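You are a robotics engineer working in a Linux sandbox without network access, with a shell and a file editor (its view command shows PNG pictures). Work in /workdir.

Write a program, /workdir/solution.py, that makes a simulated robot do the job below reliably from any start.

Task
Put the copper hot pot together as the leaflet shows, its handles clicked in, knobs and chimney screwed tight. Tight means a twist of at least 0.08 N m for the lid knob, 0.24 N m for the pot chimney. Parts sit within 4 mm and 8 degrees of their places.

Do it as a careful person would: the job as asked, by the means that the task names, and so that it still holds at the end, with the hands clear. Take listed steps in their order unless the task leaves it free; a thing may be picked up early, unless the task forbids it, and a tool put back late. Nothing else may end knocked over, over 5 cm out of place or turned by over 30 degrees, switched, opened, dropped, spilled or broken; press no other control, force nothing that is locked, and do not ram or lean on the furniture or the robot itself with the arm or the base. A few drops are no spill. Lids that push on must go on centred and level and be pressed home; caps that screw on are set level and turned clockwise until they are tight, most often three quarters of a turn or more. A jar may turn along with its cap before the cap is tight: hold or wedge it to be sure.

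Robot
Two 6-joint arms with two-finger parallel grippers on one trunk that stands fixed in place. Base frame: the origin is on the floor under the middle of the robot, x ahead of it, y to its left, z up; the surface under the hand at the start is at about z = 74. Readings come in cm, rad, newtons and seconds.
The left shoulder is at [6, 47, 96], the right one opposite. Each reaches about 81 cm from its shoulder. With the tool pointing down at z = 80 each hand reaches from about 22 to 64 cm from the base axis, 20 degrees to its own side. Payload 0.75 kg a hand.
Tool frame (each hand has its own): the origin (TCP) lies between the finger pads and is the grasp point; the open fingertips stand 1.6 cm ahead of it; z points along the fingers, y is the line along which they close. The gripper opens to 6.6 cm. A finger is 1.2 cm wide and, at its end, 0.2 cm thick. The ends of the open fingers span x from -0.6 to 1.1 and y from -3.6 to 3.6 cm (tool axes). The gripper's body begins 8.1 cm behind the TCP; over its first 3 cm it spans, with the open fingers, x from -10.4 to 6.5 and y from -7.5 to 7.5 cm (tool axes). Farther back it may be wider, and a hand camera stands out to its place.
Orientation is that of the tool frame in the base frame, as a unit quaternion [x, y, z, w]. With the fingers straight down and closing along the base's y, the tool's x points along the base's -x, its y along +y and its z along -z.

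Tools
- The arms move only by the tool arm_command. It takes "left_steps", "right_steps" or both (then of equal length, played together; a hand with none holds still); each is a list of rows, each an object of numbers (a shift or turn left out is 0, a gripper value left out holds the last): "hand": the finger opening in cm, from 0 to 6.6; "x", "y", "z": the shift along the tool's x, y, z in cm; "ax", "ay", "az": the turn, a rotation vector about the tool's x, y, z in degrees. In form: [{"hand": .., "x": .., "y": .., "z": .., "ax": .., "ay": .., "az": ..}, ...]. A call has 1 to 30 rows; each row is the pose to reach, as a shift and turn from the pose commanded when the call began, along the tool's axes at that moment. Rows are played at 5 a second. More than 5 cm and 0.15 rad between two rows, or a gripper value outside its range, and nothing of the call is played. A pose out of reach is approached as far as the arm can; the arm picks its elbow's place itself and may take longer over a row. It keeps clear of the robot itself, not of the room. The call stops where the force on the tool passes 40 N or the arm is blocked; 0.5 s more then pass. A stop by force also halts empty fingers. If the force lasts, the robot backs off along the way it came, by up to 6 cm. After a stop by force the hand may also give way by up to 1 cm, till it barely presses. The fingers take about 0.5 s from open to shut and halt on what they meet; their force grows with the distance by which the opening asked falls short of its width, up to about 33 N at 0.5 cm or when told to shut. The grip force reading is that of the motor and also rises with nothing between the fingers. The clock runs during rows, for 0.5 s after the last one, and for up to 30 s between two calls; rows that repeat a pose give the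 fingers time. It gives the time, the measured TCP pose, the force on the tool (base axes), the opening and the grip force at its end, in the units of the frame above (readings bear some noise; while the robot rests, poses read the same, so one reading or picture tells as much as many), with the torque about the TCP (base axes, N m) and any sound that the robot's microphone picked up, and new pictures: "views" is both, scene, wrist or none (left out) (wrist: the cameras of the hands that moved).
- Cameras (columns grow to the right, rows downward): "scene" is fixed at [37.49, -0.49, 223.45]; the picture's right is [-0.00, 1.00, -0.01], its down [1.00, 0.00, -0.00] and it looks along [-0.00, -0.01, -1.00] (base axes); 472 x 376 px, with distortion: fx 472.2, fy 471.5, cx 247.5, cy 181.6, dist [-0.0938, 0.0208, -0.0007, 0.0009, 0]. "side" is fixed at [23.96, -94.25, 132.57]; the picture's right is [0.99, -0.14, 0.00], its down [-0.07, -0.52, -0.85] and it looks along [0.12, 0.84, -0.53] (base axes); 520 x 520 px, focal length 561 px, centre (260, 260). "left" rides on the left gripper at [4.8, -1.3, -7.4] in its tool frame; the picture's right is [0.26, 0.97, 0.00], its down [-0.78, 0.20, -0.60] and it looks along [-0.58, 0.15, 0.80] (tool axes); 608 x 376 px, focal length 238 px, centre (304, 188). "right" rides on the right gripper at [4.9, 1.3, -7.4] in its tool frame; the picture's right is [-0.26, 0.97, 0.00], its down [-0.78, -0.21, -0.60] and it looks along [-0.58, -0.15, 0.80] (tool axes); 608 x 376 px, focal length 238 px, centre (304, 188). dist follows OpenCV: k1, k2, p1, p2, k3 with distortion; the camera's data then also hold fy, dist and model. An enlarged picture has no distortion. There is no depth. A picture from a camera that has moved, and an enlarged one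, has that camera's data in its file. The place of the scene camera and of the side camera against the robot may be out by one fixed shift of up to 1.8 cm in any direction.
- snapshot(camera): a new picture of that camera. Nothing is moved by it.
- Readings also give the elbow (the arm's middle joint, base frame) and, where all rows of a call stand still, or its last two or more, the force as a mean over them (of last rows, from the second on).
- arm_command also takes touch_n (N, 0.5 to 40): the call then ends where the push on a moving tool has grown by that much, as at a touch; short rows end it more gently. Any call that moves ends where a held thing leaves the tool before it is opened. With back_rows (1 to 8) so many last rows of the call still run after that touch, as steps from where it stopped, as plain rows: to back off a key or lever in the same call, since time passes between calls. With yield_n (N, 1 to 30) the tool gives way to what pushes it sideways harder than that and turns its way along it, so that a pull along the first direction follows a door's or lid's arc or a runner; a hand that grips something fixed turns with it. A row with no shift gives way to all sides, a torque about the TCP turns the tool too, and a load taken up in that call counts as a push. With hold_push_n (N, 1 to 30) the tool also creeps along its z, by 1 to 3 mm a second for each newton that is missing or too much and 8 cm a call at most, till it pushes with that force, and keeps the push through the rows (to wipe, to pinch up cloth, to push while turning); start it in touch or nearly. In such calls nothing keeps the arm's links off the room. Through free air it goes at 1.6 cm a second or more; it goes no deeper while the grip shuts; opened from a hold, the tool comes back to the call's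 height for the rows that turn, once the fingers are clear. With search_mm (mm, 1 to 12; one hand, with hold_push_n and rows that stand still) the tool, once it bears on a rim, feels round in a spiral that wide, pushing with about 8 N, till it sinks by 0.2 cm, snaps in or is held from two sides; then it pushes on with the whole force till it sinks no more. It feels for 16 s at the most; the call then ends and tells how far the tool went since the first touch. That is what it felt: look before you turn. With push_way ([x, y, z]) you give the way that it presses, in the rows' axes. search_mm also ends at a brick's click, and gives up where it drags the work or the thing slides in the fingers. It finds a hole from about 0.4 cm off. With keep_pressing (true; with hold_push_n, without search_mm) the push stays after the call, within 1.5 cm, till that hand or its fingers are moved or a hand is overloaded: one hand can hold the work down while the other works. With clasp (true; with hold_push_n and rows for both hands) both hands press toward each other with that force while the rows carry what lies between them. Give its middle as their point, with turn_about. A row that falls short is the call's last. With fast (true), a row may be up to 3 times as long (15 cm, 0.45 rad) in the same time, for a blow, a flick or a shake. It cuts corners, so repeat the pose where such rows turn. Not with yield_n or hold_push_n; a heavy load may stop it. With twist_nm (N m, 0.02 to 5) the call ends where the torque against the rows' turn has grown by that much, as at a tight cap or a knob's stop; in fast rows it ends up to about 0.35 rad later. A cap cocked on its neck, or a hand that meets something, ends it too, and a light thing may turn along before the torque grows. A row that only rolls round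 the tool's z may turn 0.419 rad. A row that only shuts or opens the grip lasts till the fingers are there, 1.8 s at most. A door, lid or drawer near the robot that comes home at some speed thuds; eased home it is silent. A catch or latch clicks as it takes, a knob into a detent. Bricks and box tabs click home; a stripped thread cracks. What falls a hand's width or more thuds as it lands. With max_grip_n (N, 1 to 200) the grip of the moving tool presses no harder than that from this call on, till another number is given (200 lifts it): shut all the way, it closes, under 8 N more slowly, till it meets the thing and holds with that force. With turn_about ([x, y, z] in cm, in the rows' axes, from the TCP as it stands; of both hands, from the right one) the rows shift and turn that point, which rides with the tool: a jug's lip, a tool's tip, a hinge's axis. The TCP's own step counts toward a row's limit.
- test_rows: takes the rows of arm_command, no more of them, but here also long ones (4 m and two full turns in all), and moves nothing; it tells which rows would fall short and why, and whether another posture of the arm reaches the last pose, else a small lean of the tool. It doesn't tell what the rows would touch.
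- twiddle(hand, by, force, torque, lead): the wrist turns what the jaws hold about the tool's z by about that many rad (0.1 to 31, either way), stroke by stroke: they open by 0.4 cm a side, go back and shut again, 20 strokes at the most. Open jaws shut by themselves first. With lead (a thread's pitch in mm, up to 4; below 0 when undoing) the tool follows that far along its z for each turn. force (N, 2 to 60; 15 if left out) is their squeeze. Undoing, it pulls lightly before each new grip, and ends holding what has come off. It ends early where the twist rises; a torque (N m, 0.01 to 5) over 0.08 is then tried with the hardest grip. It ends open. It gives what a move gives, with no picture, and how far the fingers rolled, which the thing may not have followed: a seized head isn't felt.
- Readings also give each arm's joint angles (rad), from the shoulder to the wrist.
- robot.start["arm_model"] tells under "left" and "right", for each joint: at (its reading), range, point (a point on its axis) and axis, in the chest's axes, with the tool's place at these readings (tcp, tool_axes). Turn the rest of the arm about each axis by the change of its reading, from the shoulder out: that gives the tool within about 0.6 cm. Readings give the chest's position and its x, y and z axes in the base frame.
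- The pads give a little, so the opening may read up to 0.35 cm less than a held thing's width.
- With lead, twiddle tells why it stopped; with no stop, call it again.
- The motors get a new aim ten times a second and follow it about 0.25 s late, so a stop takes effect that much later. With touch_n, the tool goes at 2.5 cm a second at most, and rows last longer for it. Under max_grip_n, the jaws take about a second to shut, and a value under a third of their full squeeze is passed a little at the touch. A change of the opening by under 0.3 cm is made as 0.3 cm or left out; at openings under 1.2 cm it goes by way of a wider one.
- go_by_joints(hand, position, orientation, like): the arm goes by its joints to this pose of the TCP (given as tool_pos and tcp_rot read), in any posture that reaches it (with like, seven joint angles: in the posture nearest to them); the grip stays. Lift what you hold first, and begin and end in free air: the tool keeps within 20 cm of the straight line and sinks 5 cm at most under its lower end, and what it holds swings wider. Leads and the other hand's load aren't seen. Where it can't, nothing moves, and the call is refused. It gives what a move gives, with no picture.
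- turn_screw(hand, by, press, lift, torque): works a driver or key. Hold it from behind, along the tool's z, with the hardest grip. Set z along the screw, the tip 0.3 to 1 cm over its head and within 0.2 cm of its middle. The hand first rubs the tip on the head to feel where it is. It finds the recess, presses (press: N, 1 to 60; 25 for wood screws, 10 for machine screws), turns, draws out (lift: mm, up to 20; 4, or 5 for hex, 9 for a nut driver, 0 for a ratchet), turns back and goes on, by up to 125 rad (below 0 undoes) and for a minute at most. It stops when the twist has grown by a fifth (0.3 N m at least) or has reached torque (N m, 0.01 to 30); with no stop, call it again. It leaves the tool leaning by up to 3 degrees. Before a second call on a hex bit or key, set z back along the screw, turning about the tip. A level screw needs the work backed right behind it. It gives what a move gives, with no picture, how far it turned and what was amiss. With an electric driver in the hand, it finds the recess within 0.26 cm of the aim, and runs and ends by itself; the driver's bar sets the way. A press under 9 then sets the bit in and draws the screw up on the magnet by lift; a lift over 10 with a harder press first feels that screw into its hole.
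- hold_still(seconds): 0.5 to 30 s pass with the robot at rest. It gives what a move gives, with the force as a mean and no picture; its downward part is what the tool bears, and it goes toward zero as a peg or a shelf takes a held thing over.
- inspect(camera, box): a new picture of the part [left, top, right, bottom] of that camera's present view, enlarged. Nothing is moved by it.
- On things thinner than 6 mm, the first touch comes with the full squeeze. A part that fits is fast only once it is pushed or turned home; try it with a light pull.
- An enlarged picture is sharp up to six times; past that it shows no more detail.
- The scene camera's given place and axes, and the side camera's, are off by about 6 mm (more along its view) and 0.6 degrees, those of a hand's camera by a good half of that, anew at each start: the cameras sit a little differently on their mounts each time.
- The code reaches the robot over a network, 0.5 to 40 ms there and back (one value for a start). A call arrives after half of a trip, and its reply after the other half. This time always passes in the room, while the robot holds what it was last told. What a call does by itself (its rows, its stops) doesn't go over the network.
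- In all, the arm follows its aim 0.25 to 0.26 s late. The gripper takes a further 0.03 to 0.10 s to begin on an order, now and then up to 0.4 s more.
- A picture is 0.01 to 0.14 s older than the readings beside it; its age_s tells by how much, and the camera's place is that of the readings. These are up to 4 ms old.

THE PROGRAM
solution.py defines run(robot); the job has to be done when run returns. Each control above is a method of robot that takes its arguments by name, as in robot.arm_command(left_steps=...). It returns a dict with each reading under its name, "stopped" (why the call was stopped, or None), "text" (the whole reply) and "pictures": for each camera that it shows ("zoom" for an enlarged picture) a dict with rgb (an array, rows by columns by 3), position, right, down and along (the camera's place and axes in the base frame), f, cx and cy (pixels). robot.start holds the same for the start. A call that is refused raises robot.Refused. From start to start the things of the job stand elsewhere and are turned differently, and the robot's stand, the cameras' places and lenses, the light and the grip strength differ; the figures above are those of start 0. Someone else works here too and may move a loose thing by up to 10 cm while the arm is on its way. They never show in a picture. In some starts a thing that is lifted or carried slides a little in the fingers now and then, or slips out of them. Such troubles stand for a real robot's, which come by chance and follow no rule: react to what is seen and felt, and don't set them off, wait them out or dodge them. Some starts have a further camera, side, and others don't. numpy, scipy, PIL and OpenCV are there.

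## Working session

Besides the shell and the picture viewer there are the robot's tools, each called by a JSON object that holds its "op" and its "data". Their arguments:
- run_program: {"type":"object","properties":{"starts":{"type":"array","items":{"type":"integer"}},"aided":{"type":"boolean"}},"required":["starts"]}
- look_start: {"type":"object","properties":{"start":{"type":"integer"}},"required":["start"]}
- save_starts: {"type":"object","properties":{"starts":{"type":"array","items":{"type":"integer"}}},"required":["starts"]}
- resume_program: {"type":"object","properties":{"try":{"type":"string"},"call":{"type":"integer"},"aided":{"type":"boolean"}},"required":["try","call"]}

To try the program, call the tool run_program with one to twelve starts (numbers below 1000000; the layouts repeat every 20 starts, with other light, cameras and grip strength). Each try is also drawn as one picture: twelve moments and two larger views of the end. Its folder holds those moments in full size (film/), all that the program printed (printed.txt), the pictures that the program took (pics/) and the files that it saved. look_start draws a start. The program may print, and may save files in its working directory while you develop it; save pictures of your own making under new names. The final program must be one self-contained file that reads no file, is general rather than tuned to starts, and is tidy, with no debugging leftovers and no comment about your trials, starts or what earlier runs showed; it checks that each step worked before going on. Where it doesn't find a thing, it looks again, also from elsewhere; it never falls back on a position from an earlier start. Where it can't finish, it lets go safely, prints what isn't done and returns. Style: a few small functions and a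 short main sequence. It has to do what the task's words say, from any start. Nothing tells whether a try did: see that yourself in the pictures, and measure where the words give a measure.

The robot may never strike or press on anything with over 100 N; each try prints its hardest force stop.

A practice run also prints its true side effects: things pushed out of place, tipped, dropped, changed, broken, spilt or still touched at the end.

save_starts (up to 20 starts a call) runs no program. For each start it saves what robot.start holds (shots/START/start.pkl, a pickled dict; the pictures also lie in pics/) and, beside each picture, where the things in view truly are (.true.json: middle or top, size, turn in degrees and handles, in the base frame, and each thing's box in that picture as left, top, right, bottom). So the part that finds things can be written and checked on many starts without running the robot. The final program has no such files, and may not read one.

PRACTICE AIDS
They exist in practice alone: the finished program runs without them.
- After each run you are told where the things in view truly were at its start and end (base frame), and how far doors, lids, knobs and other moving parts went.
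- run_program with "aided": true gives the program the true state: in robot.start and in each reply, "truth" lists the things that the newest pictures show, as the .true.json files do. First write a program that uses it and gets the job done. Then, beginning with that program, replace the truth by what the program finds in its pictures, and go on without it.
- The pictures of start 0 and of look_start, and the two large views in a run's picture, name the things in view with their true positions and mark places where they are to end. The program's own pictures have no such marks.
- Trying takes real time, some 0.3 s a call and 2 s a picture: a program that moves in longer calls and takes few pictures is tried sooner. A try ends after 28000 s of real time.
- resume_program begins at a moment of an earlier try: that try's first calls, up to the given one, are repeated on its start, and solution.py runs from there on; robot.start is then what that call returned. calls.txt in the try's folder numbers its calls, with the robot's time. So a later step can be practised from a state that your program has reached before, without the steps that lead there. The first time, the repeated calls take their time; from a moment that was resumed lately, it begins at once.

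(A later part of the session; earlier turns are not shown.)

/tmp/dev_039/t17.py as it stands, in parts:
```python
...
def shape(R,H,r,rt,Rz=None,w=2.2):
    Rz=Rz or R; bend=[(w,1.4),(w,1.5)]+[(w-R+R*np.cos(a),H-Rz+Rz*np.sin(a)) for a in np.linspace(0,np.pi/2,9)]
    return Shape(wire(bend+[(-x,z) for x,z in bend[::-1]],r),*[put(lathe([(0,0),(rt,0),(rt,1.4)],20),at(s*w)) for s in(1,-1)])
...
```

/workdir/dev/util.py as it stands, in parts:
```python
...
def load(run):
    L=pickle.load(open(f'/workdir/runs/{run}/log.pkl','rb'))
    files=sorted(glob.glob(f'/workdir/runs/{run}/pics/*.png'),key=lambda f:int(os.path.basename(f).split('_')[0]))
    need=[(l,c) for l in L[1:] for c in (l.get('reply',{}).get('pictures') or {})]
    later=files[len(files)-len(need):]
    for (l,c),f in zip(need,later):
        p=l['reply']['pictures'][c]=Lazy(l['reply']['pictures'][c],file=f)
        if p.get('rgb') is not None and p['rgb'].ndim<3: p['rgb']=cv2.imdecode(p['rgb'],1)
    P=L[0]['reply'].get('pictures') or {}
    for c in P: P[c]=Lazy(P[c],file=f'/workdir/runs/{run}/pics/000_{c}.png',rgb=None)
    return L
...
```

{"op": "run_program", "data": {"starts": [242,243,250,251,252,255,256,258,240,244,247,253], "aided": false}}

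```text
start 242: the program ran to its end; ended at 1485 s after 1152 calls; force stops 0; side effects: none; picture: runs/039_start242/film.png
truly, at the start (base frame, cm): copper hot pot middle [44.5, -13.0, 81.2], turned -90.0 degrees; ash pan middle [27.5, 11.5, 76.0], turned 180.0 degrees; fire grate middle [33.7, -33.1, 78.5], turned -87.0 degrees; charcoal stick middle [34.1, -42.1, 78.1], turned -87.0 degrees; broth divider middle [32.7, -54.3, 76.9], turned -87.0 degrees; broth divider middle [36.7, -54.1, 76.9], turned -87.0 degrees; broth divider middle [40.7, -54.0, 76.9], turned -87.0 degrees; broth divider middle [44.7, -53.8, 76.9], turned -87.0 degrees; half lid middle [37.5, 12.5, 75.9], turned -90.0 degrees; half lid middle [50.3, 12.5, 75.9], turned -90.0 degrees; draught pipe middle [55.3, -33.2, 76.9], turned -87.0 degrees; damper cap middle [52.7, -43.3, 76.1], turned -87.0 degrees; loop handle middle [42.0, 29.5, 77.3], turned -90.0 degrees; loop handle middle [51.0, 29.5, 77.3], turned -90.0 degrees; lid knob middle [27.0, 29.5, 75.7], turned -90.0 degrees; lid knob middle [33.0, 29.5, 75.7], turned -90.0 degrees
truly, at the end (base frame, cm): copper hot pot middle [31.2, -13.4, 81.2], turned -156.0 degrees; ash pan middle [29.4, -9.4, 76.2], turned -156.0 degrees; fire grate middle [31.2, -13.4, 86.6], turned -66.0 degrees; charcoal stick middle [31.3, -13.3, 86.7], turned -66.0 degrees; broth divider middle [28.9, -19.4, 82.5], turned -111.0 degrees; broth divider middle [37.1, -15.6, 82.5], turned -21.0 degrees; broth divider middle [25.3, -11.1, 82.5], turned 159.0 degrees; broth divider middle [33.5, -7.4, 82.5], turned 69.0 degrees; half lid middle [29.1, -8.8, 87.0], turned -157.0 degrees; half lid middle [33.4, -17.9,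 87.0], turned 25.0 degrees; draught pipe middle [31.2, -13.3, 96.3], turned -94.0 degrees; damper cap middle [31.2, -13.2, 99.8], turned -94.0 degrees; loop handle middle [20.8, -18.0, 86.5], turned 24.0 degrees; loop handle middle [41.6, -8.8, 86.5], turned -156.0 degrees; lid knob middle [34.0, -19.2, 88.5], turned 161.0 degrees; lid knob middle [28.5, -7.5, 88.5], turned -51.0 degrees
trouble: the pipe is not where it should be
the hot pot is put together

start 243: the program ran to its end; ended at 1461 s after 1158 calls; force stops 0; side effects: none; picture: runs/039_start243/film.png
truly, at the start (base frame, cm): copper hot pot middle [49.5, -3.0, 81.2], turned -90.0 degrees; ash pan middle [32.5, 21.5, 76.0], turned 180.0 degrees; fire grate middle [37.7, -25.1, 78.5], turned -100.0 degrees; charcoal stick middle [36.2, -34.0, 78.1], turned -100.0 degrees; broth divider middle [32.2, -45.6, 76.9], turned -100.0 degrees; broth divider middle [36.2, -46.2, 76.9], turned -100.0 degrees; broth divider middle [40.1, -46.9, 76.9], turned -100.0 degrees; broth divider middle [44.1, -47.6, 76.9], turned -100.0 degrees; half lid middle [42.5, 22.5, 75.9], turned -90.0 degrees; half lid middle [55.3, 22.5, 75.9], turned -90.0 degrees; draught pipe middle [58.8, -29.6, 76.9], turned -100.0 degrees; damper cap middle [54.1, -39.0, 76.1], turned -100.0 degrees; loop handle middle [47.0, 39.5, 77.3], turned -90.0 degrees; loop handle middle [56.0, 39.5, 77.3], turned -90.0 degrees; lid knob middle [32.0, 39.5, 75.7], turned -90.0 degrees; lid knob middle [38.0, 39.5, 75.7], turned -90.0 degrees
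truly, at the end (base frame, cm): copper hot pot middle [34.2, -4.2, 81.2], turned -158.0 degrees; ash pan middle [32.5, -0.1, 76.2], turned -158.0 degrees; fire grate middle [34.2, -4.3, 86.6], turned -76.0 degrees; charcoal stick middle [34.2, -4.4, 86.7], turned -82.0 degrees; broth divider middle [31.8, -10.0, 82.5], turned -113.0 degrees; broth divider middle [40.1, -6.6, 82.5], turned -23.0 degrees; broth divider middle [28.4, -1.8, 82.5], turned 157.0 degrees; broth divider middle [36.6, 1.6, 82.5], turned 67.0 degrees; half lid middle [32.4, 0.6, 87.0], turned -159.0 degrees; half lid middle [36.0, -9.0, 87.0], turned 21.0 degrees; draught pipe middle [34.2, -4.3, 96.3], turned -106.0 degrees; damper cap middle [34.3, -4.3, 99.8], turned -103.0 degrees; loop handle middle [23.6, -8.4, 86.5], turned 22.0 degrees; loop handle middle [44.8, 0.0, 86.5], turned -158.0 degrees; lid knob middle [36.5, -10.2, 88.5], turned 81.0 degrees; lid knob middle [31.9, 1.9, 88.5], turned -100.0 degrees
the hot pot is put together

start 250: the program ran to its end; ended at 1338 s after 1080 calls; force stops 0; side effects: none; picture: runs/039_start250/film.png
truly, at the start (base frame, cm): copper hot pot middle [52.7, 2.3, 81.2], turned -172.0 degrees; ash pan middle [32.5, 26.5, 76.0], turned 180.0 degrees; fire grate middle [37.6, -21.8, 78.5], turned -90.0 degrees; charcoal stick middle [37.7, -30.8, 78.1], turned -90.0 degrees; broth divider middle [35.8, -43.0, 76.9], turned -90.0 degrees; broth divider middle [39.8, -42.9, 76.9], turned -90.0 degrees; broth divider middle [43.8, -42.9, 76.9], turned -90.0 degrees; broth divider middle [47.8, -42.9, 76.9], turned -90.0 degrees; half lid middle [42.5, 27.5, 75.9], turned -90.0 degrees; half lid middle [55.3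, 27.5, 75.9], turned -90.0 degrees; draught pipe middle [59.1, -22.7, 76.9], turned -90.0 degrees; damper cap middle [56.2, -32.7, 76.1], turned -90.0 degrees; loop handle middle [47.0, 44.5, 77.3], turned -90.0 degrees; loop handle middle [56.0, 44.5, 77.3], turned -90.0 degrees; lid knob middle [32.0, 44.5, 75.7], turned -90.0 degrees; lid knob middle [38.0, 44.5, 75.7], turned -90.0 degrees
truly, at the end (base frame, cm): copper hot pot middle [33.8, -2.7, 81.2], turned 30.0 degrees; ash pan middle [36.1, -6.5, 76.2], turned 30.0 degrees; fire grate middle [34.0, -2.6, 86.6], turned 120.0 degrees; charcoal stick middle [34.0, -2.6, 86.7], turned 77.0 degrees; broth divider middle [35.4, 3.4, 82.5], turned 75.0 degrees; broth divider middle [40.1, -4.3, 82.5], turned -15.0 degrees; broth divider middle [32.2, -8.8, 82.5], turned -105.0 degrees; half lid middle [36.4, -7.0, 87.0], turned 30.0 degrees; half lid middle [31.2, 1.8, 87.0], turned -149.0 degrees; draught pipe middle [33.9, -2.6, 96.3], turned -73.0 degrees; damper cap middle [33.9, -2.6, 99.8], turned -87.0 degrees; loop handle middle [43.7, 3.1, 86.5], turned -150.0 degrees; loop handle middle [24.0, -8.4, 86.5], turned 30.0 degrees; lid knob middle [37.1, -8.2, 88.5], turned 91.0 degrees; lid knob middle [30.5, 3.0, 88.5], turned -87.0 degrees; pot chimney middle [33.8, -2.7, 91.1], turned 87.0 degrees
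the hot pot is put together

start 251: the program ran to its end; ended at 1386 s after 1094 calls; force stops 0; side effects: none; picture: runs/039_start251/film.png
truly, at the start (base frame, cm): copper hot pot middle [49.5, -8.0, 81.2], turned -90.0 degrees; ash pan middle [32.3, 16.8, 76.0], turned -177.0 degrees; fire grate middle [39.9, -28.0, 78.5], turned -100.0 degrees; charcoal stick middle [38.4, -36.9, 78.1], turned -100.0 degrees; broth divider middle [34.4, -48.5, 76.9], turned -100.0 degrees; broth divider middle [38.4, -49.2, 76.9], turned -100.0 degrees; broth divider middle [42.3, -49.8, 76.9], turned -100.0 degrees; broth divider middle [46.3, -50.5, 76.9], turned -100.0 degrees; half lid middle [42.2, 18.3, 75.9], turned -87.0 degrees; half lid middle [54.9, 19.0, 75.9], turned -87.0 degrees; draught pipe middle [61.0, -32.6, 76.9], turned -100.0 degrees; damper cap middle [56.3, -41.9, 76.1], turned -100.0 degrees; loop handle middle [45.8, 35.5, 77.3], turned -87.0 degrees; loop handle middle [54.8, 36.0, 77.3], turned -87.0 degrees; lid knob middle [30.8, 34.7, 75.7], turned -87.0 degrees; lid knob middle [36.8, 35.0, 75.7], turned -87.0 degrees
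truly, at the end (base frame, cm): copper hot pot middle [35.7, -7.3, 81.2], turned -150.0 degrees; ash pan middle [33.6, -3.4, 76.2], turned -150.0 degrees; fire grate middle [35.7, -7.2, 86.6], turned -74.0 degrees; charcoal stick middle [35.7, -7.1, 86.7], turned -74.0 degrees; broth divider middle [34.1, -13.4, 82.5], turned -105.0 degrees; broth divider middle [41.9, -8.9, 82.5], turned -15.0 degrees; broth divider middle [29.5, -5.7, 82.5], turned 165.0 degrees; broth divider middle [37.4, -1.2, 82.5], turned 75.0 degrees; half lid middle [33.2, -2.8, 87.0], turned -151.0 degrees; half lid middle [38.2, -11.6, 87.0], turned 30.0 degrees; draught pipe middle [35.8, -7.3, 96.3], turned -98.0 degrees; damper cap middle [35.8, -7.3, 99.8], turned -95.0 degrees; loop handle middle [25.9, -13.0, 86.5], turned 30.0 degrees; loop handle middle [45.6, -1.6, 86.5], turned -149.0 degrees; lid knob middle [38.9, -12.8, 88.5], turned 95.0 degrees; lid knob middle [32.6, -1.6, 88.5], turned -87.0 degrees
trouble: the left arm stopped: stopped in row 6 (left hand): the held thing left the tool; the commanded pose is now the measured one
the hot pot is put together

start 252: the program ran to its end; ended at 1378 s after 1071 calls; force stops 0; side effects: none; picture: runs/039_start252/film.png
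truly, at the start (base frame, cm): copper hot pot middle [44.5, -3.0, 81.2], turned -90.0 degrees; ash pan middle [27.5, 21.5, 76.0], turned 180.0 degrees; fire grate middle [33.8, -23.0, 78.5], turned -102.0 degrees; charcoal stick middle [32.0, -31.8, 78.1], turned -102.0 degrees; broth divider middle [27.5, -43.3, 76.9], turned -102.0 degrees; broth divider middle [31.4, -44.1, 76.9], turned -102.0 degrees; broth divider middle [35.4, -44.9, 76.9], turned -102.0 degrees; broth divider middle [39.3, -45.7, 76.9], turned -102.0 degrees; half lid middle [37.5, 22.5, 75.9], turned -90.0 degrees; half lid middle [50.3, 22.5, 75.9], turned -90.0 degrees; draught pipe middle [54.6, -28.3, 76.9], turned -102.0 degrees; damper cap middle [49.7, -37.5, 76.1], turned -102.0 degrees; loop handle middle [42.0, 39.5, 77.3], turned -90.0 degrees; loop handle middle [51.0, 39.5, 77.3], turned -90.0 degrees; lid knob middle [27.0, 39.5, 75.7], turned -90.0 degrees; lid knob middle [33.0, 39.5, 75.7], turned -90.0 degrees
truly, at the end (base frame, cm): copper hot pot middle [31.0, -3.1, 81.2], turned 28.0 degrees; ash pan middle [33.1, -6.9, 76.2], turned 28.0 degrees; fire grate middle [31.1, -3.0, 86.6], turned 102.0 degrees; charcoal stick middle [31.1, -3.0, 86.7], turned 103.0 degrees; broth divider middle [32.9, 3.0, 82.5], turned 73.0 degrees; broth divider middle [25.0, -1.2, 82.5], turned 163.0 degrees; broth divider middle [37.0, -4.9, 82.5], turned -17.0 degrees; broth divider middle [29.2, -9.1, 82.5], turned -107.0 degrees; half lid middle [33.3, -7.6, 87.0], turned 27.0 degrees; half lid middle [28.7, 1.6, 87.0], turned -153.0 degrees; draught pipe middle [31.0, -3.0, 96.3], turned -104.0 degrees; damper cap middle [31.0, -3.0, 99.8], turned -105.0 degrees; loop handle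 middle [41.1, 2.2, 86.5], turned -152.0 degrees; loop handle middle [20.9, -8.4, 86.5], turned 28.0 degrees; lid knob middle [33.9, -8.8, 88.5], turned 88.0 degrees; lid knob middle [28.1, 2.8, 88.5], turned -93.0 degrees
the hot pot is put together

start 255: the program ran to its end; ended at 1389 s after 1126 calls; force stops 0; side effects: none; picture: runs/039_start255/film.png
truly, at the start (base frame, cm): copper hot pot middle [49.5, 2.0, 81.2], turned -90.0 degrees; ash pan middle [32.5, 26.5, 76.0], turned 180.0 degrees; fire grate middle [39.0, -20.0, 78.5], turned -88.0 degrees; charcoal stick middle [39.3, -29.0, 78.1], turned -88.0 degrees; broth divider middle [37.7, -41.2, 76.9], turned -88.0 degrees; broth divider middle [41.7, -41.1, 76.9], turned -88.0 degrees; broth divider middle [45.7, -41.0, 76.9], turned -88.0 degrees; broth divider middle [49.7, -40.9, 76.9], turned -88.0 degrees; half lid middle [42.5, 27.5, 75.9], turned -90.0 degrees; half lid middle [55.3, 27.5, 75.9], turned -90.0 degrees; draught pipe middle [60.6, -20.4, 76.9], turned -88.0 degrees; damper cap middle [57.9, -30.5, 76.1], turned -88.0 degrees; loop handle middle [47.0, 44.5, 77.3], turned -90.0 degrees; loop handle middle [56.0, 44.5, 77.3], turned -90.0 degrees; lid knob middle [32.0, 44.5, 75.7], turned -90.0 degrees; lid knob middle [38.0, 44.5, 75.7], turned -90.0 degrees
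truly, at the end (base frame, cm): copper hot pot middle [35.3, -1.5, 81.2], turned -148.0 degrees; ash pan middle [33.0, 2.3, 76.2], turned -148.0 degrees; fire grate middle [35.2, -1.5, 86.6], turned -70.0 degrees; charcoal stick middle [35.2, -1.4, 86.7], turned -26.0 degrees; broth divider middle [33.9, -7.6, 82.5], turned -103.0 degrees; broth divider middle [41.4, -2.9, 82.5], turned -13.0 degrees; broth divider middle [29.1, 0.0, 82.5], turned 167.0 degrees; broth divider middle [36.7, 4.7, 82.5], turned 77.0 degrees; half lid middle [37.9, -5.8, 87.0], turned 32.0 degrees; half lid middle [32.6, 2.8, 87.0], turned -149.0 degrees; draught pipe middle [35.3, -1.4, 96.3], turned -86.0 degrees; damper cap middle [35.3, -1.5, 99.8], turned -85.0 degrees; loop handle middle [45.0, 4.5, 86.5], turned -148.0 degrees; loop handle middle [25.6, -7.4, 86.5], turned 32.0 degrees; lid knob middle [38.6, -7.0, 88.5], turned 91.0 degrees; lid knob middle [31.9, 4.0, 88.5], turned -89.0 degrees
the hot pot is put together

start 256: the program ran to its end; ended at 1424 s after 1124 calls; force stops 0; side effects: none; picture: runs/039_start256/film.png
truly, at the start (base frame, cm): copper hot pot middle [54.5, -3.0, 81.2], turned -90.0 degrees; ash pan middle [36.5, 20.4, 76.0], turned 5.0 degrees; fire grate middle [38.6, -23.2, 78.5], turned -87.0 degrees; charcoal stick middle [39.0, -32.2, 78.1], turned -87.0 degrees; broth divider middle [37.6, -44.4, 76.9], turned -87.0 degrees; broth divider middle [41.6, -44.2, 76.9], turned -87.0 degrees; broth divider middle [45.6, -44.0, 76.9], turned -87.0 degrees; broth divider middle [49.6, -43.8, 76.9], turned -87.0 degrees; half lid middle [45.8, 23.4, 75.9], turned -89.0 degrees; half lid middle [58.6, 23.5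, 75.9], turned -89.0 degrees; draught pipe middle [60.1, -23.2, 76.9], turned -87.0 degrees; damper cap middle [57.6, -33.3, 76.1], turned -87.0 degrees; loop handle middle [50.2, 40.4, 77.3], turned -89.0 degrees; loop handle middle [59.2, 40.5, 77.3], turned -89.0 degrees; lid knob middle [35.1, 40.2, 75.7], turned -89.0 degrees; lid knob middle [41.1, 40.3, 75.7], turned -89.0 degrees
truly, at the end (base frame, cm): copper hot pot middle [40.1, -4.3, 81.2], turned 34.0 degrees; ash pan middle [42.6, -8.0, 76.2], turned 34.0 degrees; fire grate middle [40.1, -4.2, 86.6], turned 109.0 degrees; charcoal stick middle [40.2, -4.1, 86.7], turned 123.0 degrees; broth divider middle [41.3, 1.9, 82.5], turned 80.0 degrees; broth divider middle [33.8, -3.1, 82.5], turned 169.0 degrees; broth divider middle [46.3, -5.5, 82.5], turned -11.0 degrees; broth divider middle [39.0, -10.5, 82.5], turned -101.0 degrees; half lid middle [37.3, -0.1, 87.0], turned -147.0 degrees; half lid middle [43.0, -8.5, 87.0], turned 34.0 degrees; draught pipe middle [40.1, -4.3, 96.3], turned -82.0 degrees; damper cap middle [40.2, -4.3, 99.8], turned -82.0 degrees; loop handle middle [30.7, -10.7, 86.5], turned 34.0 degrees; loop handle middle [49.5, 2.1, 86.5], turned -146.0 degrees; lid knob middle [43.7, -9.6, 88.5], turned 95.0 degrees; lid knob middle [36.5, 1.1, 88.5], turned -85.0 degrees
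the hot pot is put together

start 258: the program ran to its end; ended at 1312 s after 1045 calls; force stops 0; side effects: none; picture: runs/039_start258/film.png
truly, at the start (base frame, cm): copper hot pot middle [49.5, 2.0, 81.2], turned -90.0 degrees; ash pan middle [31.4, 27.1, 76.0], turned -179.0 degrees; fire grate middle [40.2, -18.4, 78.5], turned -106.0 degrees; charcoal stick middle [37.6, -27.0, 78.1], turned -106.0 degrees; broth divider middle [32.3, -38.1, 76.9], turned -106.0 degrees; broth divider middle [36.2, -39.2, 76.9], turned -106.0 degrees; broth divider middle [40.0, -40.3, 76.9], turned -106.0 degrees; broth divider middle [43.9, -41.4, 76.9], turned -106.0 degrees; half lid middle [41.4, 28.3, 75.9], turned -89.0 degrees; half lid middle [54.2, 28.4, 75.9], turned -89.0 degrees; draught pipe middle [60.5, -25.3, 76.9], turned -106.0 degrees; damper cap middle [54.8, -34.1, 76.1], turned -106.0 degrees; loop handle middle [45.8, 45.3, 77.3], turned -89.0 degrees; loop handle middle [54.8, 45.4, 77.3], turned -89.0 degrees; lid knob middle [30.7, 45.1, 75.7], turned -89.0 degrees; lid knob middle [36.7, 45.2, 75.7], turned -89.0 degrees
truly, at the end (base frame, cm): copper hot pot middle [32.8, 0.7, 81.2], turned 119.0 degrees; ash pan middle [36.7, 2.9, 76.2], turned 118.0 degrees; fire grate middle [32.8, 0.6, 86.6], turned -180.0 degrees; charcoal stick middle [32.7, 0.6, 86.7], turned 164.0 degrees; broth divider middle [26.8, 2.5, 82.5], turned 164.0 degrees; broth divider middle [31.0, -5.3, 82.5], turned -106.0 degrees; broth divider middle [34.6, 6.8, 82.5], turned 74.0 degrees; broth divider middle [38.9, -1.1, 82.5], turned -16.0 degrees; half lid middle [28.3, -1.5, 87.0], turned -62.0 degrees; half lid middle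 [37.2, 3.3, 87.0], turned 119.0 degrees; draught pipe middle [32.8, 0.8, 96.3], turned -108.0 degrees; damper cap middle [32.9, 0.9, 99.8], turned -111.0 degrees; loop handle middle [38.2, -9.3, 86.5], turned 119.0 degrees; loop handle middle [27.4, 10.8, 86.5], turned -61.0 degrees; lid knob middle [27.1, -2.2, 88.5], turned -90.0 degrees; lid knob middle [38.3, 4.0, 88.5], turned -90.0 degrees
the hot pot is put together

start 240: the program ran to its end; ended at 1446 s after 1132 calls; force stops 0; side effects: none; picture: runs/039_start240/film.png
truly, at the start (base frame, cm): copper hot pot middle [44.5, -8.0, 81.2], turned -90.0 degrees; ash pan middle [27.5, 16.5, 76.0], turned 180.0 degrees; fire grate middle [34.2, -31.0, 78.5], turned -93.0 degrees; charcoal stick middle [33.7, -40.0, 78.1], turned -93.0 degrees; broth divider middle [31.1, -52.0, 76.9], turned -93.0 degrees; broth divider middle [35.1, -52.2, 76.9], turned -93.0 degrees; broth divider middle [39.1, -52.4, 76.9], turned -93.0 degrees; broth divider middle [43.1, -52.6, 76.9], turned -93.0 degrees; half lid middle [37.5, 17.5, 75.9], turned -90.0 degrees; half lid middle [50.3, 17.5, 75.9], turned -90.0 degrees; draught pipe middle [55.6, -33.1, 76.9], turned -93.0 degrees; damper cap middle [52.1, -42.9, 76.1], turned -93.0 degrees; loop handle middle [42.0, 34.5, 77.3], turned -90.0 degrees; loop handle middle [51.0, 34.5, 77.3], turned -90.0 degrees; lid knob middle [27.0, 34.5, 75.7], turned -90.0 degrees; lid knob middle [33.0, 34.5, 75.7], turned -90.0 degrees
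truly, at the end (base frame, cm): copper hot pot middle [31.7, -7.4, 81.2], turned -156.0 degrees; ash pan middle [29.9, -3.4, 76.2], turned -155.0 degrees; fire grate middle [31.6, -7.4, 86.6], turned -81.0 degrees; charcoal stick middle [31.5, -7.4, 86.7], turned -83.0 degrees; broth divider middle [29.5, -13.3, 82.5], turned -111.0 degrees; broth divider middle [37.6, -9.7, 82.5], turned -21.0 degrees; broth divider middle [25.8, -5.2, 82.5], turned 159.0 degrees; broth divider middle [33.9, -1.5, 82.5], turned 69.0 degrees; half lid middle [29.6, -2.7, 87.0], turned -156.0 degrees; half lid middle [33.7, -12.0, 87.0], turned 24.0 degrees; draught pipe middle [31.7, -7.4, 96.3], turned -99.0 degrees; damper cap middle [31.8, -7.4, 99.8], turned -99.0 degrees; loop handle middle [21.3, -12.0, 86.5], turned 24.0 degrees; loop handle middle [42.1, -2.8, 86.5], turned -156.0 degrees; lid knob middle [34.3, -13.2, 88.5], turned 100.0 degrees; lid knob middle [29.0, -1.5, 88.5], turned -95.0 degrees
trouble: the left arm stopped: stopped in row 1 (left hand): the held thing left the tool; the commanded pose is now the measured one
the hot pot is put together

start 244: the program ran to its end; ended at 1400 s after 1095 calls; force stops 0; side effects: none; picture: runs/039_start244/film.png
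truly, at the start (base frame, cm): copper hot pot middle [44.5, -3.0, 81.2], turned -90.0 degrees; ash pan middle [27.1, 22.7, 76.0], turned -13.0 degrees; fire grate middle [34.3, -26.3, 78.5], turned -94.0 degrees; charcoal stick middle [33.7, -35.3, 78.1], turned -94.0 degrees; broth divider middle [30.9, -47.2, 76.9], turned -94.0 degrees; broth divider middle [34.8, -47.5, 76.9], turned -94.0 degrees; broth divider middle [38.8, -47.8, 76.9], turned -94.0 degrees; broth divider middle [42.8, -48.0, 76.9], turned -94.0 degrees; half lid middle [37.1, 23.5, 75.9], turned -92.0 degrees; half lid middle [49.9, 23.0, 75.9], turned -92.0 degrees; draught pipe middle [55.6, -28.7, 76.9], turned -94.0 degrees; damper cap middle [52.0, -38.5, 76.1], turned -94.0 degrees; loop handle middle [42.4, 40.3, 77.3], turned -92.0 degrees; loop handle middle [51.4, 40.0, 77.3], turned -92.0 degrees; lid knob middle [27.4, 41.0, 75.7], turned -92.0 degrees; lid knob middle [33.4, 40.7, 75.7], turned -92.0 degrees
truly, at the end (base frame, cm): copper hot pot middle [30.8, -4.8, 81.2], turned 23.0 degrees; ash pan middle [32.5, -8.9, 76.2], turned 23.0 degrees; fire grate middle [30.7, -4.9, 86.6], turned 99.0 degrees; charcoal stick middle [30.8, -4.9, 86.7], turned 99.0 degrees; broth divider middle [33.1, 1.0, 82.5], turned 68.0 degrees; broth divider middle [24.9, -2.5, 82.5], turned 158.0 degrees; broth divider middle [36.7, -7.1, 82.5], turned -22.0 degrees; broth divider middle [28.5, -10.7, 82.5], turned -112.0 degrees; half lid middle [32.8, -9.5, 87.0], turned 23.0 degrees; half lid middle [28.8, -0.1, 87.0], turned -157.0 degrees; draught pipe middle [30.8, -4.9, 96.3], turned -100.0 degrees; damper cap middle [30.8, -5.0, 99.8], turned -100.0 degrees; loop handle middle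 [41.3, -0.4, 86.5], turned -156.0 degrees; loop handle middle [20.3, -9.3, 86.5], turned 23.0 degrees; lid knob middle [33.3, -10.7, 88.5], turned 80.0 degrees; lid knob middle [28.3, 1.2, 88.5], turned -85.0 degrees
trouble: the pan is not where it should be
the hot pot is put together

start 247: the program ran to its end; ended at 1421 s after 1117 calls; force stops 0; side effects: none; picture: runs/039_start247/film.png
truly, at the start (base frame, cm): copper hot pot middle [45.7, 0.0, 81.2], turned -180.0 degrees; ash pan middle [32.5, 26.5, 76.0], turned 180.0 degrees; fire grate middle [38.2, -19.5, 78.5], turned -92.0 degrees; charcoal stick middle [37.9, -28.5, 78.1], turned -92.0 degrees; broth divider middle [35.5, -40.5, 76.9], turned -92.0 degrees; broth divider middle [39.5, -40.7, 76.9], turned -92.0 degrees; broth divider middle [43.5, -40.8, 76.9], turned -92.0 degrees; broth divider middle [47.5, -40.9, 76.9], turned -92.0 degrees; half lid middle [42.5, 27.5, 75.9], turned -90.0 degrees; half lid middle [55.3, 27.5, 75.9], turned -90.0 degrees; draught pipe middle [59.7, -21.1, 76.9], turned -92.0 degrees; damper cap middle [56.3, -31.0, 76.1], turned -92.0 degrees; loop handle middle [47.0, 44.5, 77.3], turned -90.0 degrees; loop handle middle [56.0, 44.5, 77.3], turned -90.0 degrees; lid knob middle [32.0, 44.5, 75.7], turned -90.0 degrees; lid knob middle [38.0, 44.5, 75.7], turned -90.0 degrees
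truly, at the end (base frame, cm): copper hot pot middle [35.7, -0.3, 81.2], turned 33.0 degrees; ash pan middle [38.1, -4.0, 76.2], turned 33.0 degrees; fire grate middle [35.9, -0.3, 86.6], turned 95.0 degrees; charcoal stick middle [35.8, -0.3, 86.7], turned 65.0 degrees; broth divider middle [37.0, 5.9, 82.5], turned 78.0 degrees; broth divider middle [29.5, 1.1, 82.5], turned 168.0 degrees; broth divider middle [41.9, -1.6, 82.5], turned -12.0 degrees; broth divider middle [34.4, -6.6, 82.5], turned -102.0 degrees; half lid middle [33.0, 4.0, 87.0], turned -148.0 degrees; half lid middle [38.4, -4.6, 87.0], turned 32.0 degrees; draught pipe middle [35.7, -0.3, 96.3], turned -89.0 degrees; damper cap middle [35.8, -0.3, 99.8], turned -88.0 degrees; loop handle middle [26.1, -6.4, 86.5], turned 33.0 degrees; loop handle middle [45.3, 5.9, 86.5], turned -147.0 degrees; lid knob middle [39.2, -5.7, 88.5], turned 91.0 degrees; lid knob middle [32.2, 5.2, 88.5], turned -88.0 degrees
the hot pot is put together

start 253: the program ran to its end; ended at 1389 s after 1130 calls; force stops 0; side effects: none; picture: runs/039_start253/film.png
truly, at the start (base frame, cm): copper hot pot middle [47.6, 2.0, 81.2], turned 3.0 degrees; ash pan middle [28.3, 26.7, 76.0], turned 179.0 degrees; fire grate middle [29.9, -19.4, 78.5], turned -90.0 degrees; charcoal stick middle [29.9, -28.4, 78.1], turned -90.0 degrees; broth divider middle [28.0, -40.5, 76.9], turned -90.0 degrees; broth divider middle [32.0, -40.5, 76.9], turned -90.0 degrees; broth divider middle [36.0, -40.5, 76.9], turned -90.0 degrees; broth divider middle [40.0, -40.5, 76.9], turned -90.0 degrees; half lid middle [38.3, 27.5, 75.9], turned -91.0 degrees; half lid middle [51.1, 27.3, 75.9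], turned -91.0 degrees; draught pipe middle [51.4, -20.4, 76.9], turned -90.0 degrees; damper cap middle [48.4, -30.4, 76.1], turned -90.0 degrees; loop handle middle [43.2, 44.4, 77.3], turned -91.0 degrees; loop handle middle [52.2, 44.3, 77.3], turned -91.0 degrees; lid knob middle [28.2, 44.7, 75.7], turned -91.0 degrees; lid knob middle [34.2, 44.6, 75.7], turned -91.0 degrees
truly, at the end (base frame, cm): copper hot pot middle [30.5, 0.1, 81.2], turned -153.0 degrees; ash pan middle [28.5, 4.0, 76.2], turned -153.0 degrees; fire grate middle [30.4, 0.1, 86.6], turned -79.0 degrees; charcoal stick middle [30.4, 0.2, 86.7], turned -94.0 degrees; broth divider middle [28.5, -5.9, 82.5], turned -108.0 degrees; broth divider middle [36.6, -2.0, 82.5], turned -18.0 degrees; broth divider middle [24.3, 2.1, 82.5], turned 162.0 degrees; broth divider middle [32.5, 6.1, 82.5], turned 72.0 degrees; half lid middle [32.6, -4.5, 87.0], turned 26.0 degrees; half lid middle [28.2, 4.6, 87.0], turned -154.0 degrees; draught pipe middle [30.6, 0.1, 96.3], turned -92.0 degrees; damper cap middle [30.5, 0.1, 99.8], turned -92.0 degrees; loop handle middle [20.3, -5.0, 86.5], turned 27.0 degrees; loop handle middle [40.7, 5.2, 86.5], turned 27.0 degrees; lid knob middle [33.2, -5.7, 88.5], turned 56.0 degrees; lid knob middle [27.6, 5.9, 88.5], turned -97.0 degrees
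the hot pot is put together
```

View /workdir/runs/039_start250/film.png

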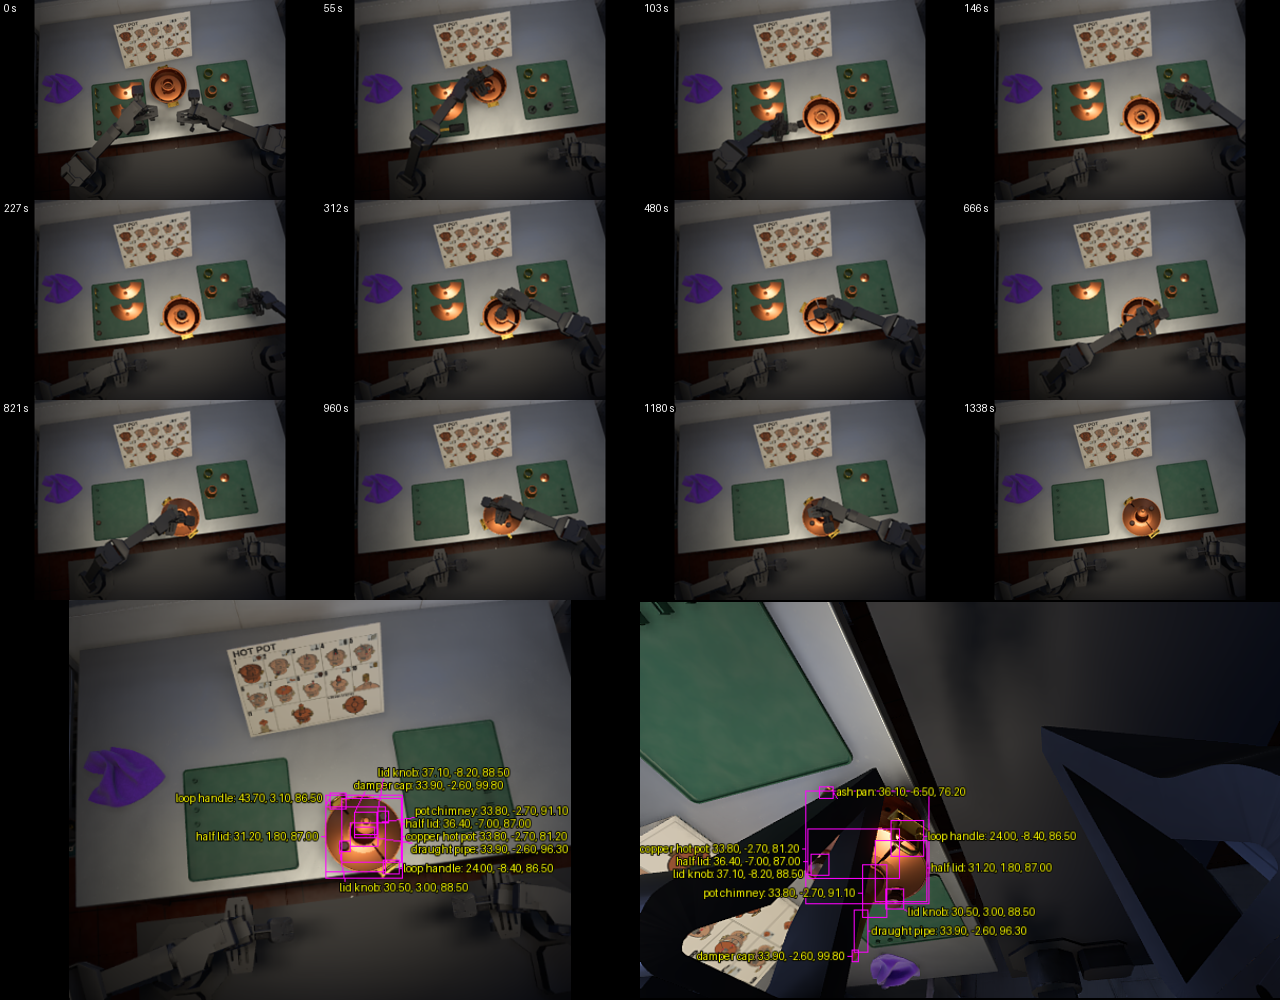

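```bash
cd /workdir; ls runs/039_start250 runs/039_start250/film; ls runs/039_start250/pics | wc -l; sed -n 940,946p runs/039_start250/calls.txt | cut -c1-400; grep -il "crack\|thud" runs/039_*/calls.txt runs/039_*/printed.txt
```

```text
runs/039_start250:
calls.txt
film
film.png
pics
printed.txt
solution.py

runs/039_start250/film:
00_0s.png
01_55s.png
02_103s.png
03_146s.png
04_227s.png
05_312s.png
06_480s.png
07_666s.png
08_821s.png
09_960s.png
10_1180s.png
11_1338s.png
440
940 1186.0 s arm_command
941 1186.8 s arm_command
942 1187.5 s arm_command
943 1188.2 s arm_command
944 1188.9 s arm_command
945 1189.6 s arm_command
946 1190.3 s arm_command
```

```bash
cd /workdir && python3 - <<'E'
import glob,re,cv2,numpy as np
def fit(p,w,h):
    im=cv2.imread(p); return cv2.resize(im,(w,h),interpolation=cv2.INTER_AREA)
r='runs/039_start250'
T={int(l.split()[0]):float(l.split()[1]) for l in open(r+'/calls.txt') if l.split()[0].isdigit()}
P=[(T.get(int(re.match(r'\d+',p.split('/')[-1]).group()),0),p) for p in sorted(glob.glob(r+'/pics/*.png'))]
sel=[p for t,p in sorted(P) if 395<t<520]; print(len(sel)); sel=sel[::max(1,len(sel)//9)][:9]; print([s.split('/')[-1] for s in sel])
ims=[fit(p,456,282) for p in sel]; cv2.imwrite('pics/div250.png',np.vstack([np.hstack(ims[i:i+3]) for i in range(0,9,3)]))
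ims=[]
for r in sorted(glob.glob('runs/039_start*')):
    im=cv2.imread(sorted(glob.glob(r+'/film/*.png'))[-1]); im=cv2.resize(im,(400,int(400*im.shape[0]/im.shape[1])),interpolation=cv2.INTER_AREA)[:300]
    im=np.pad(im,((0,300-im.shape[0]),(0,0),(0,0))); cv2.putText(im,r[-3:],(5,20),0,.7,(0,255,255),2); ims.append(im)
cv2.imwrite('pics/ends039.png',np.vstack([np.hstack(ims[i:i+4]) for i in range(0,12,4)]))
E
cmp solution.py runs/039_start250/solution.py && echo same
```

```text
23
['290_zoom.png', '295_zoom.png', '305_zoom.png', '314_right.png', '320_zoom.png', '344_right.png', '354_right.png', '361_zoom.png', '366_zoom.png']
same
```

View /workdir/pics/div250.png

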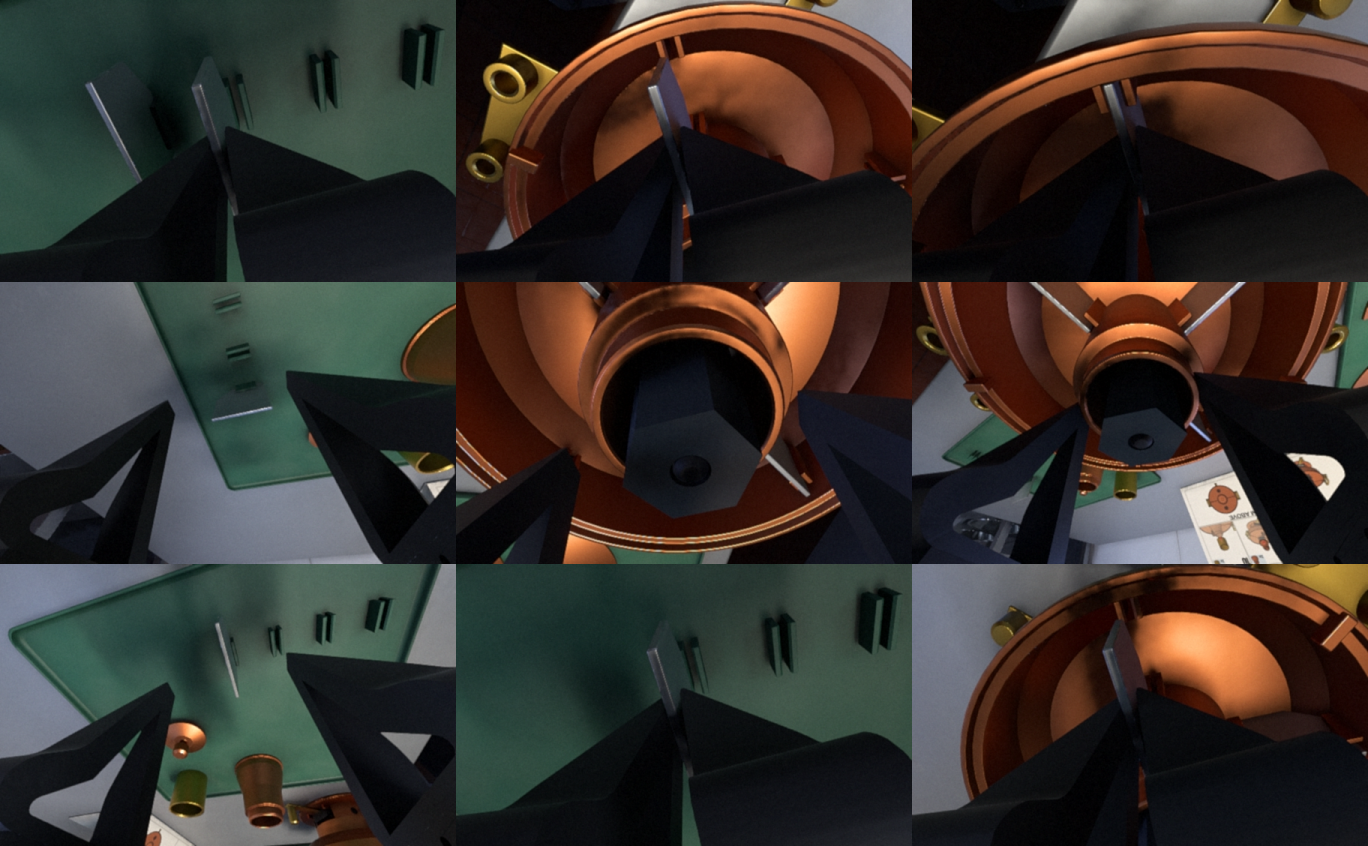

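View /workdir/pics/ends039.png

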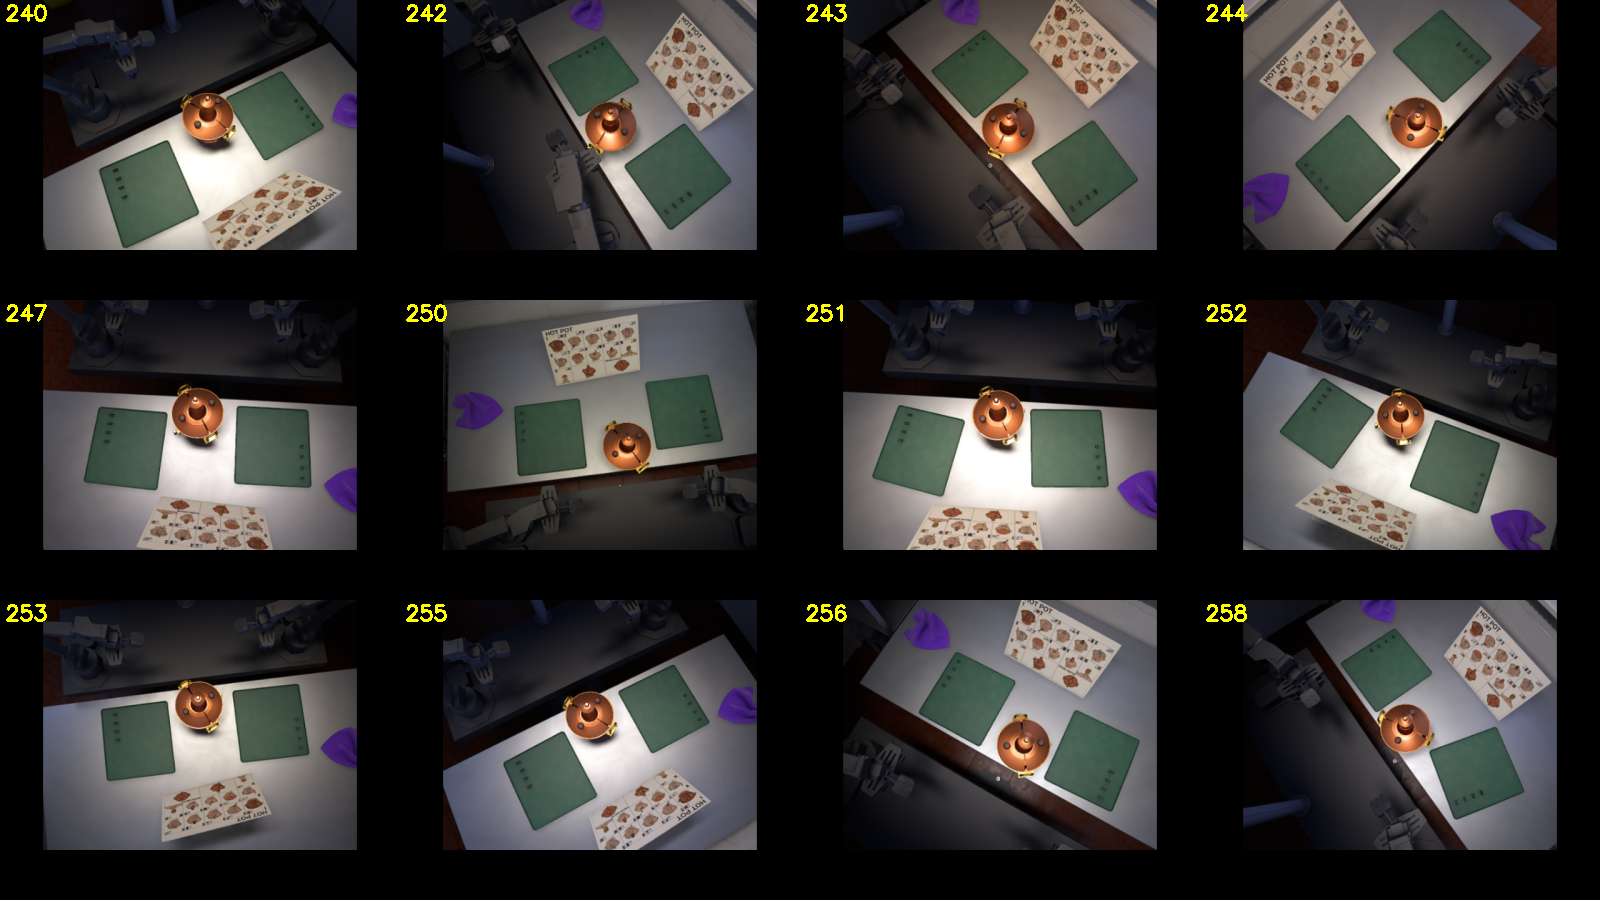

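```bash
cd /workdir && python3 - <<'E'
import glob,re,cv2,json,numpy as np
def load(r):
    T={int(l.split()[0]):float(l.split()[1]) for l in open(r+'/calls.txt') if l.split()[0].isdigit()}
    return T,sorted((int(re.match(r'\d+',p.split('/')[-1]).group()),p) for p in glob.glob(r+'/pics/*.png'))
def fit(p,txt):
    im=cv2.resize(cv2.imread(p),(380,250),interpolation=cv2.INTER_AREA); cv2.putText(im,txt,(5,18),0,.55,(0,255,255),2); return im
rows=[]
for s in (251,240,242,244):
    r=f'runs/039_start{s}'; T,P=load(r)
    over=[i for i,(n,p) in enumerate(P) if n>8 and 'zoom' in p and json.load(open(p[:-4]+'.json')).get('position',[0,0,0])[2]>150]
    print(s,[(P[i][0],T.get(P[i][0])) for i in over]); i=over[0]
    rows.append(np.hstack([fit(P[k][1],f'{s} #{P[k][0]}') for k in (i-2,i-1,i+1,i+2)]))
T,P=load('runs/039_start250'); sel=[(n,p) for n,p in P if 378<n<430]; print([n for n,p in sel])
k=np.linspace(0,len(sel)-1,4).astype(int); rows.append(np.hstack([fit(sel[j][1],f'250 #{sel[j][0]}') for j in k]))
cv2.imwrite('pics/tr039.png',np.vstack(rows))
E
```

```text
251 [(413, 576.4), (414, 577.7)]
240 [(798, 1057.5)]
242 [(1145, 1475.6), (1146, 1477.2)]
244 [(67, 132.0), (68, 133.8)]
[381, 383, 385, 389, 393, 395, 401, 406, 412, 414, 419, 423, 425, 429]
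```

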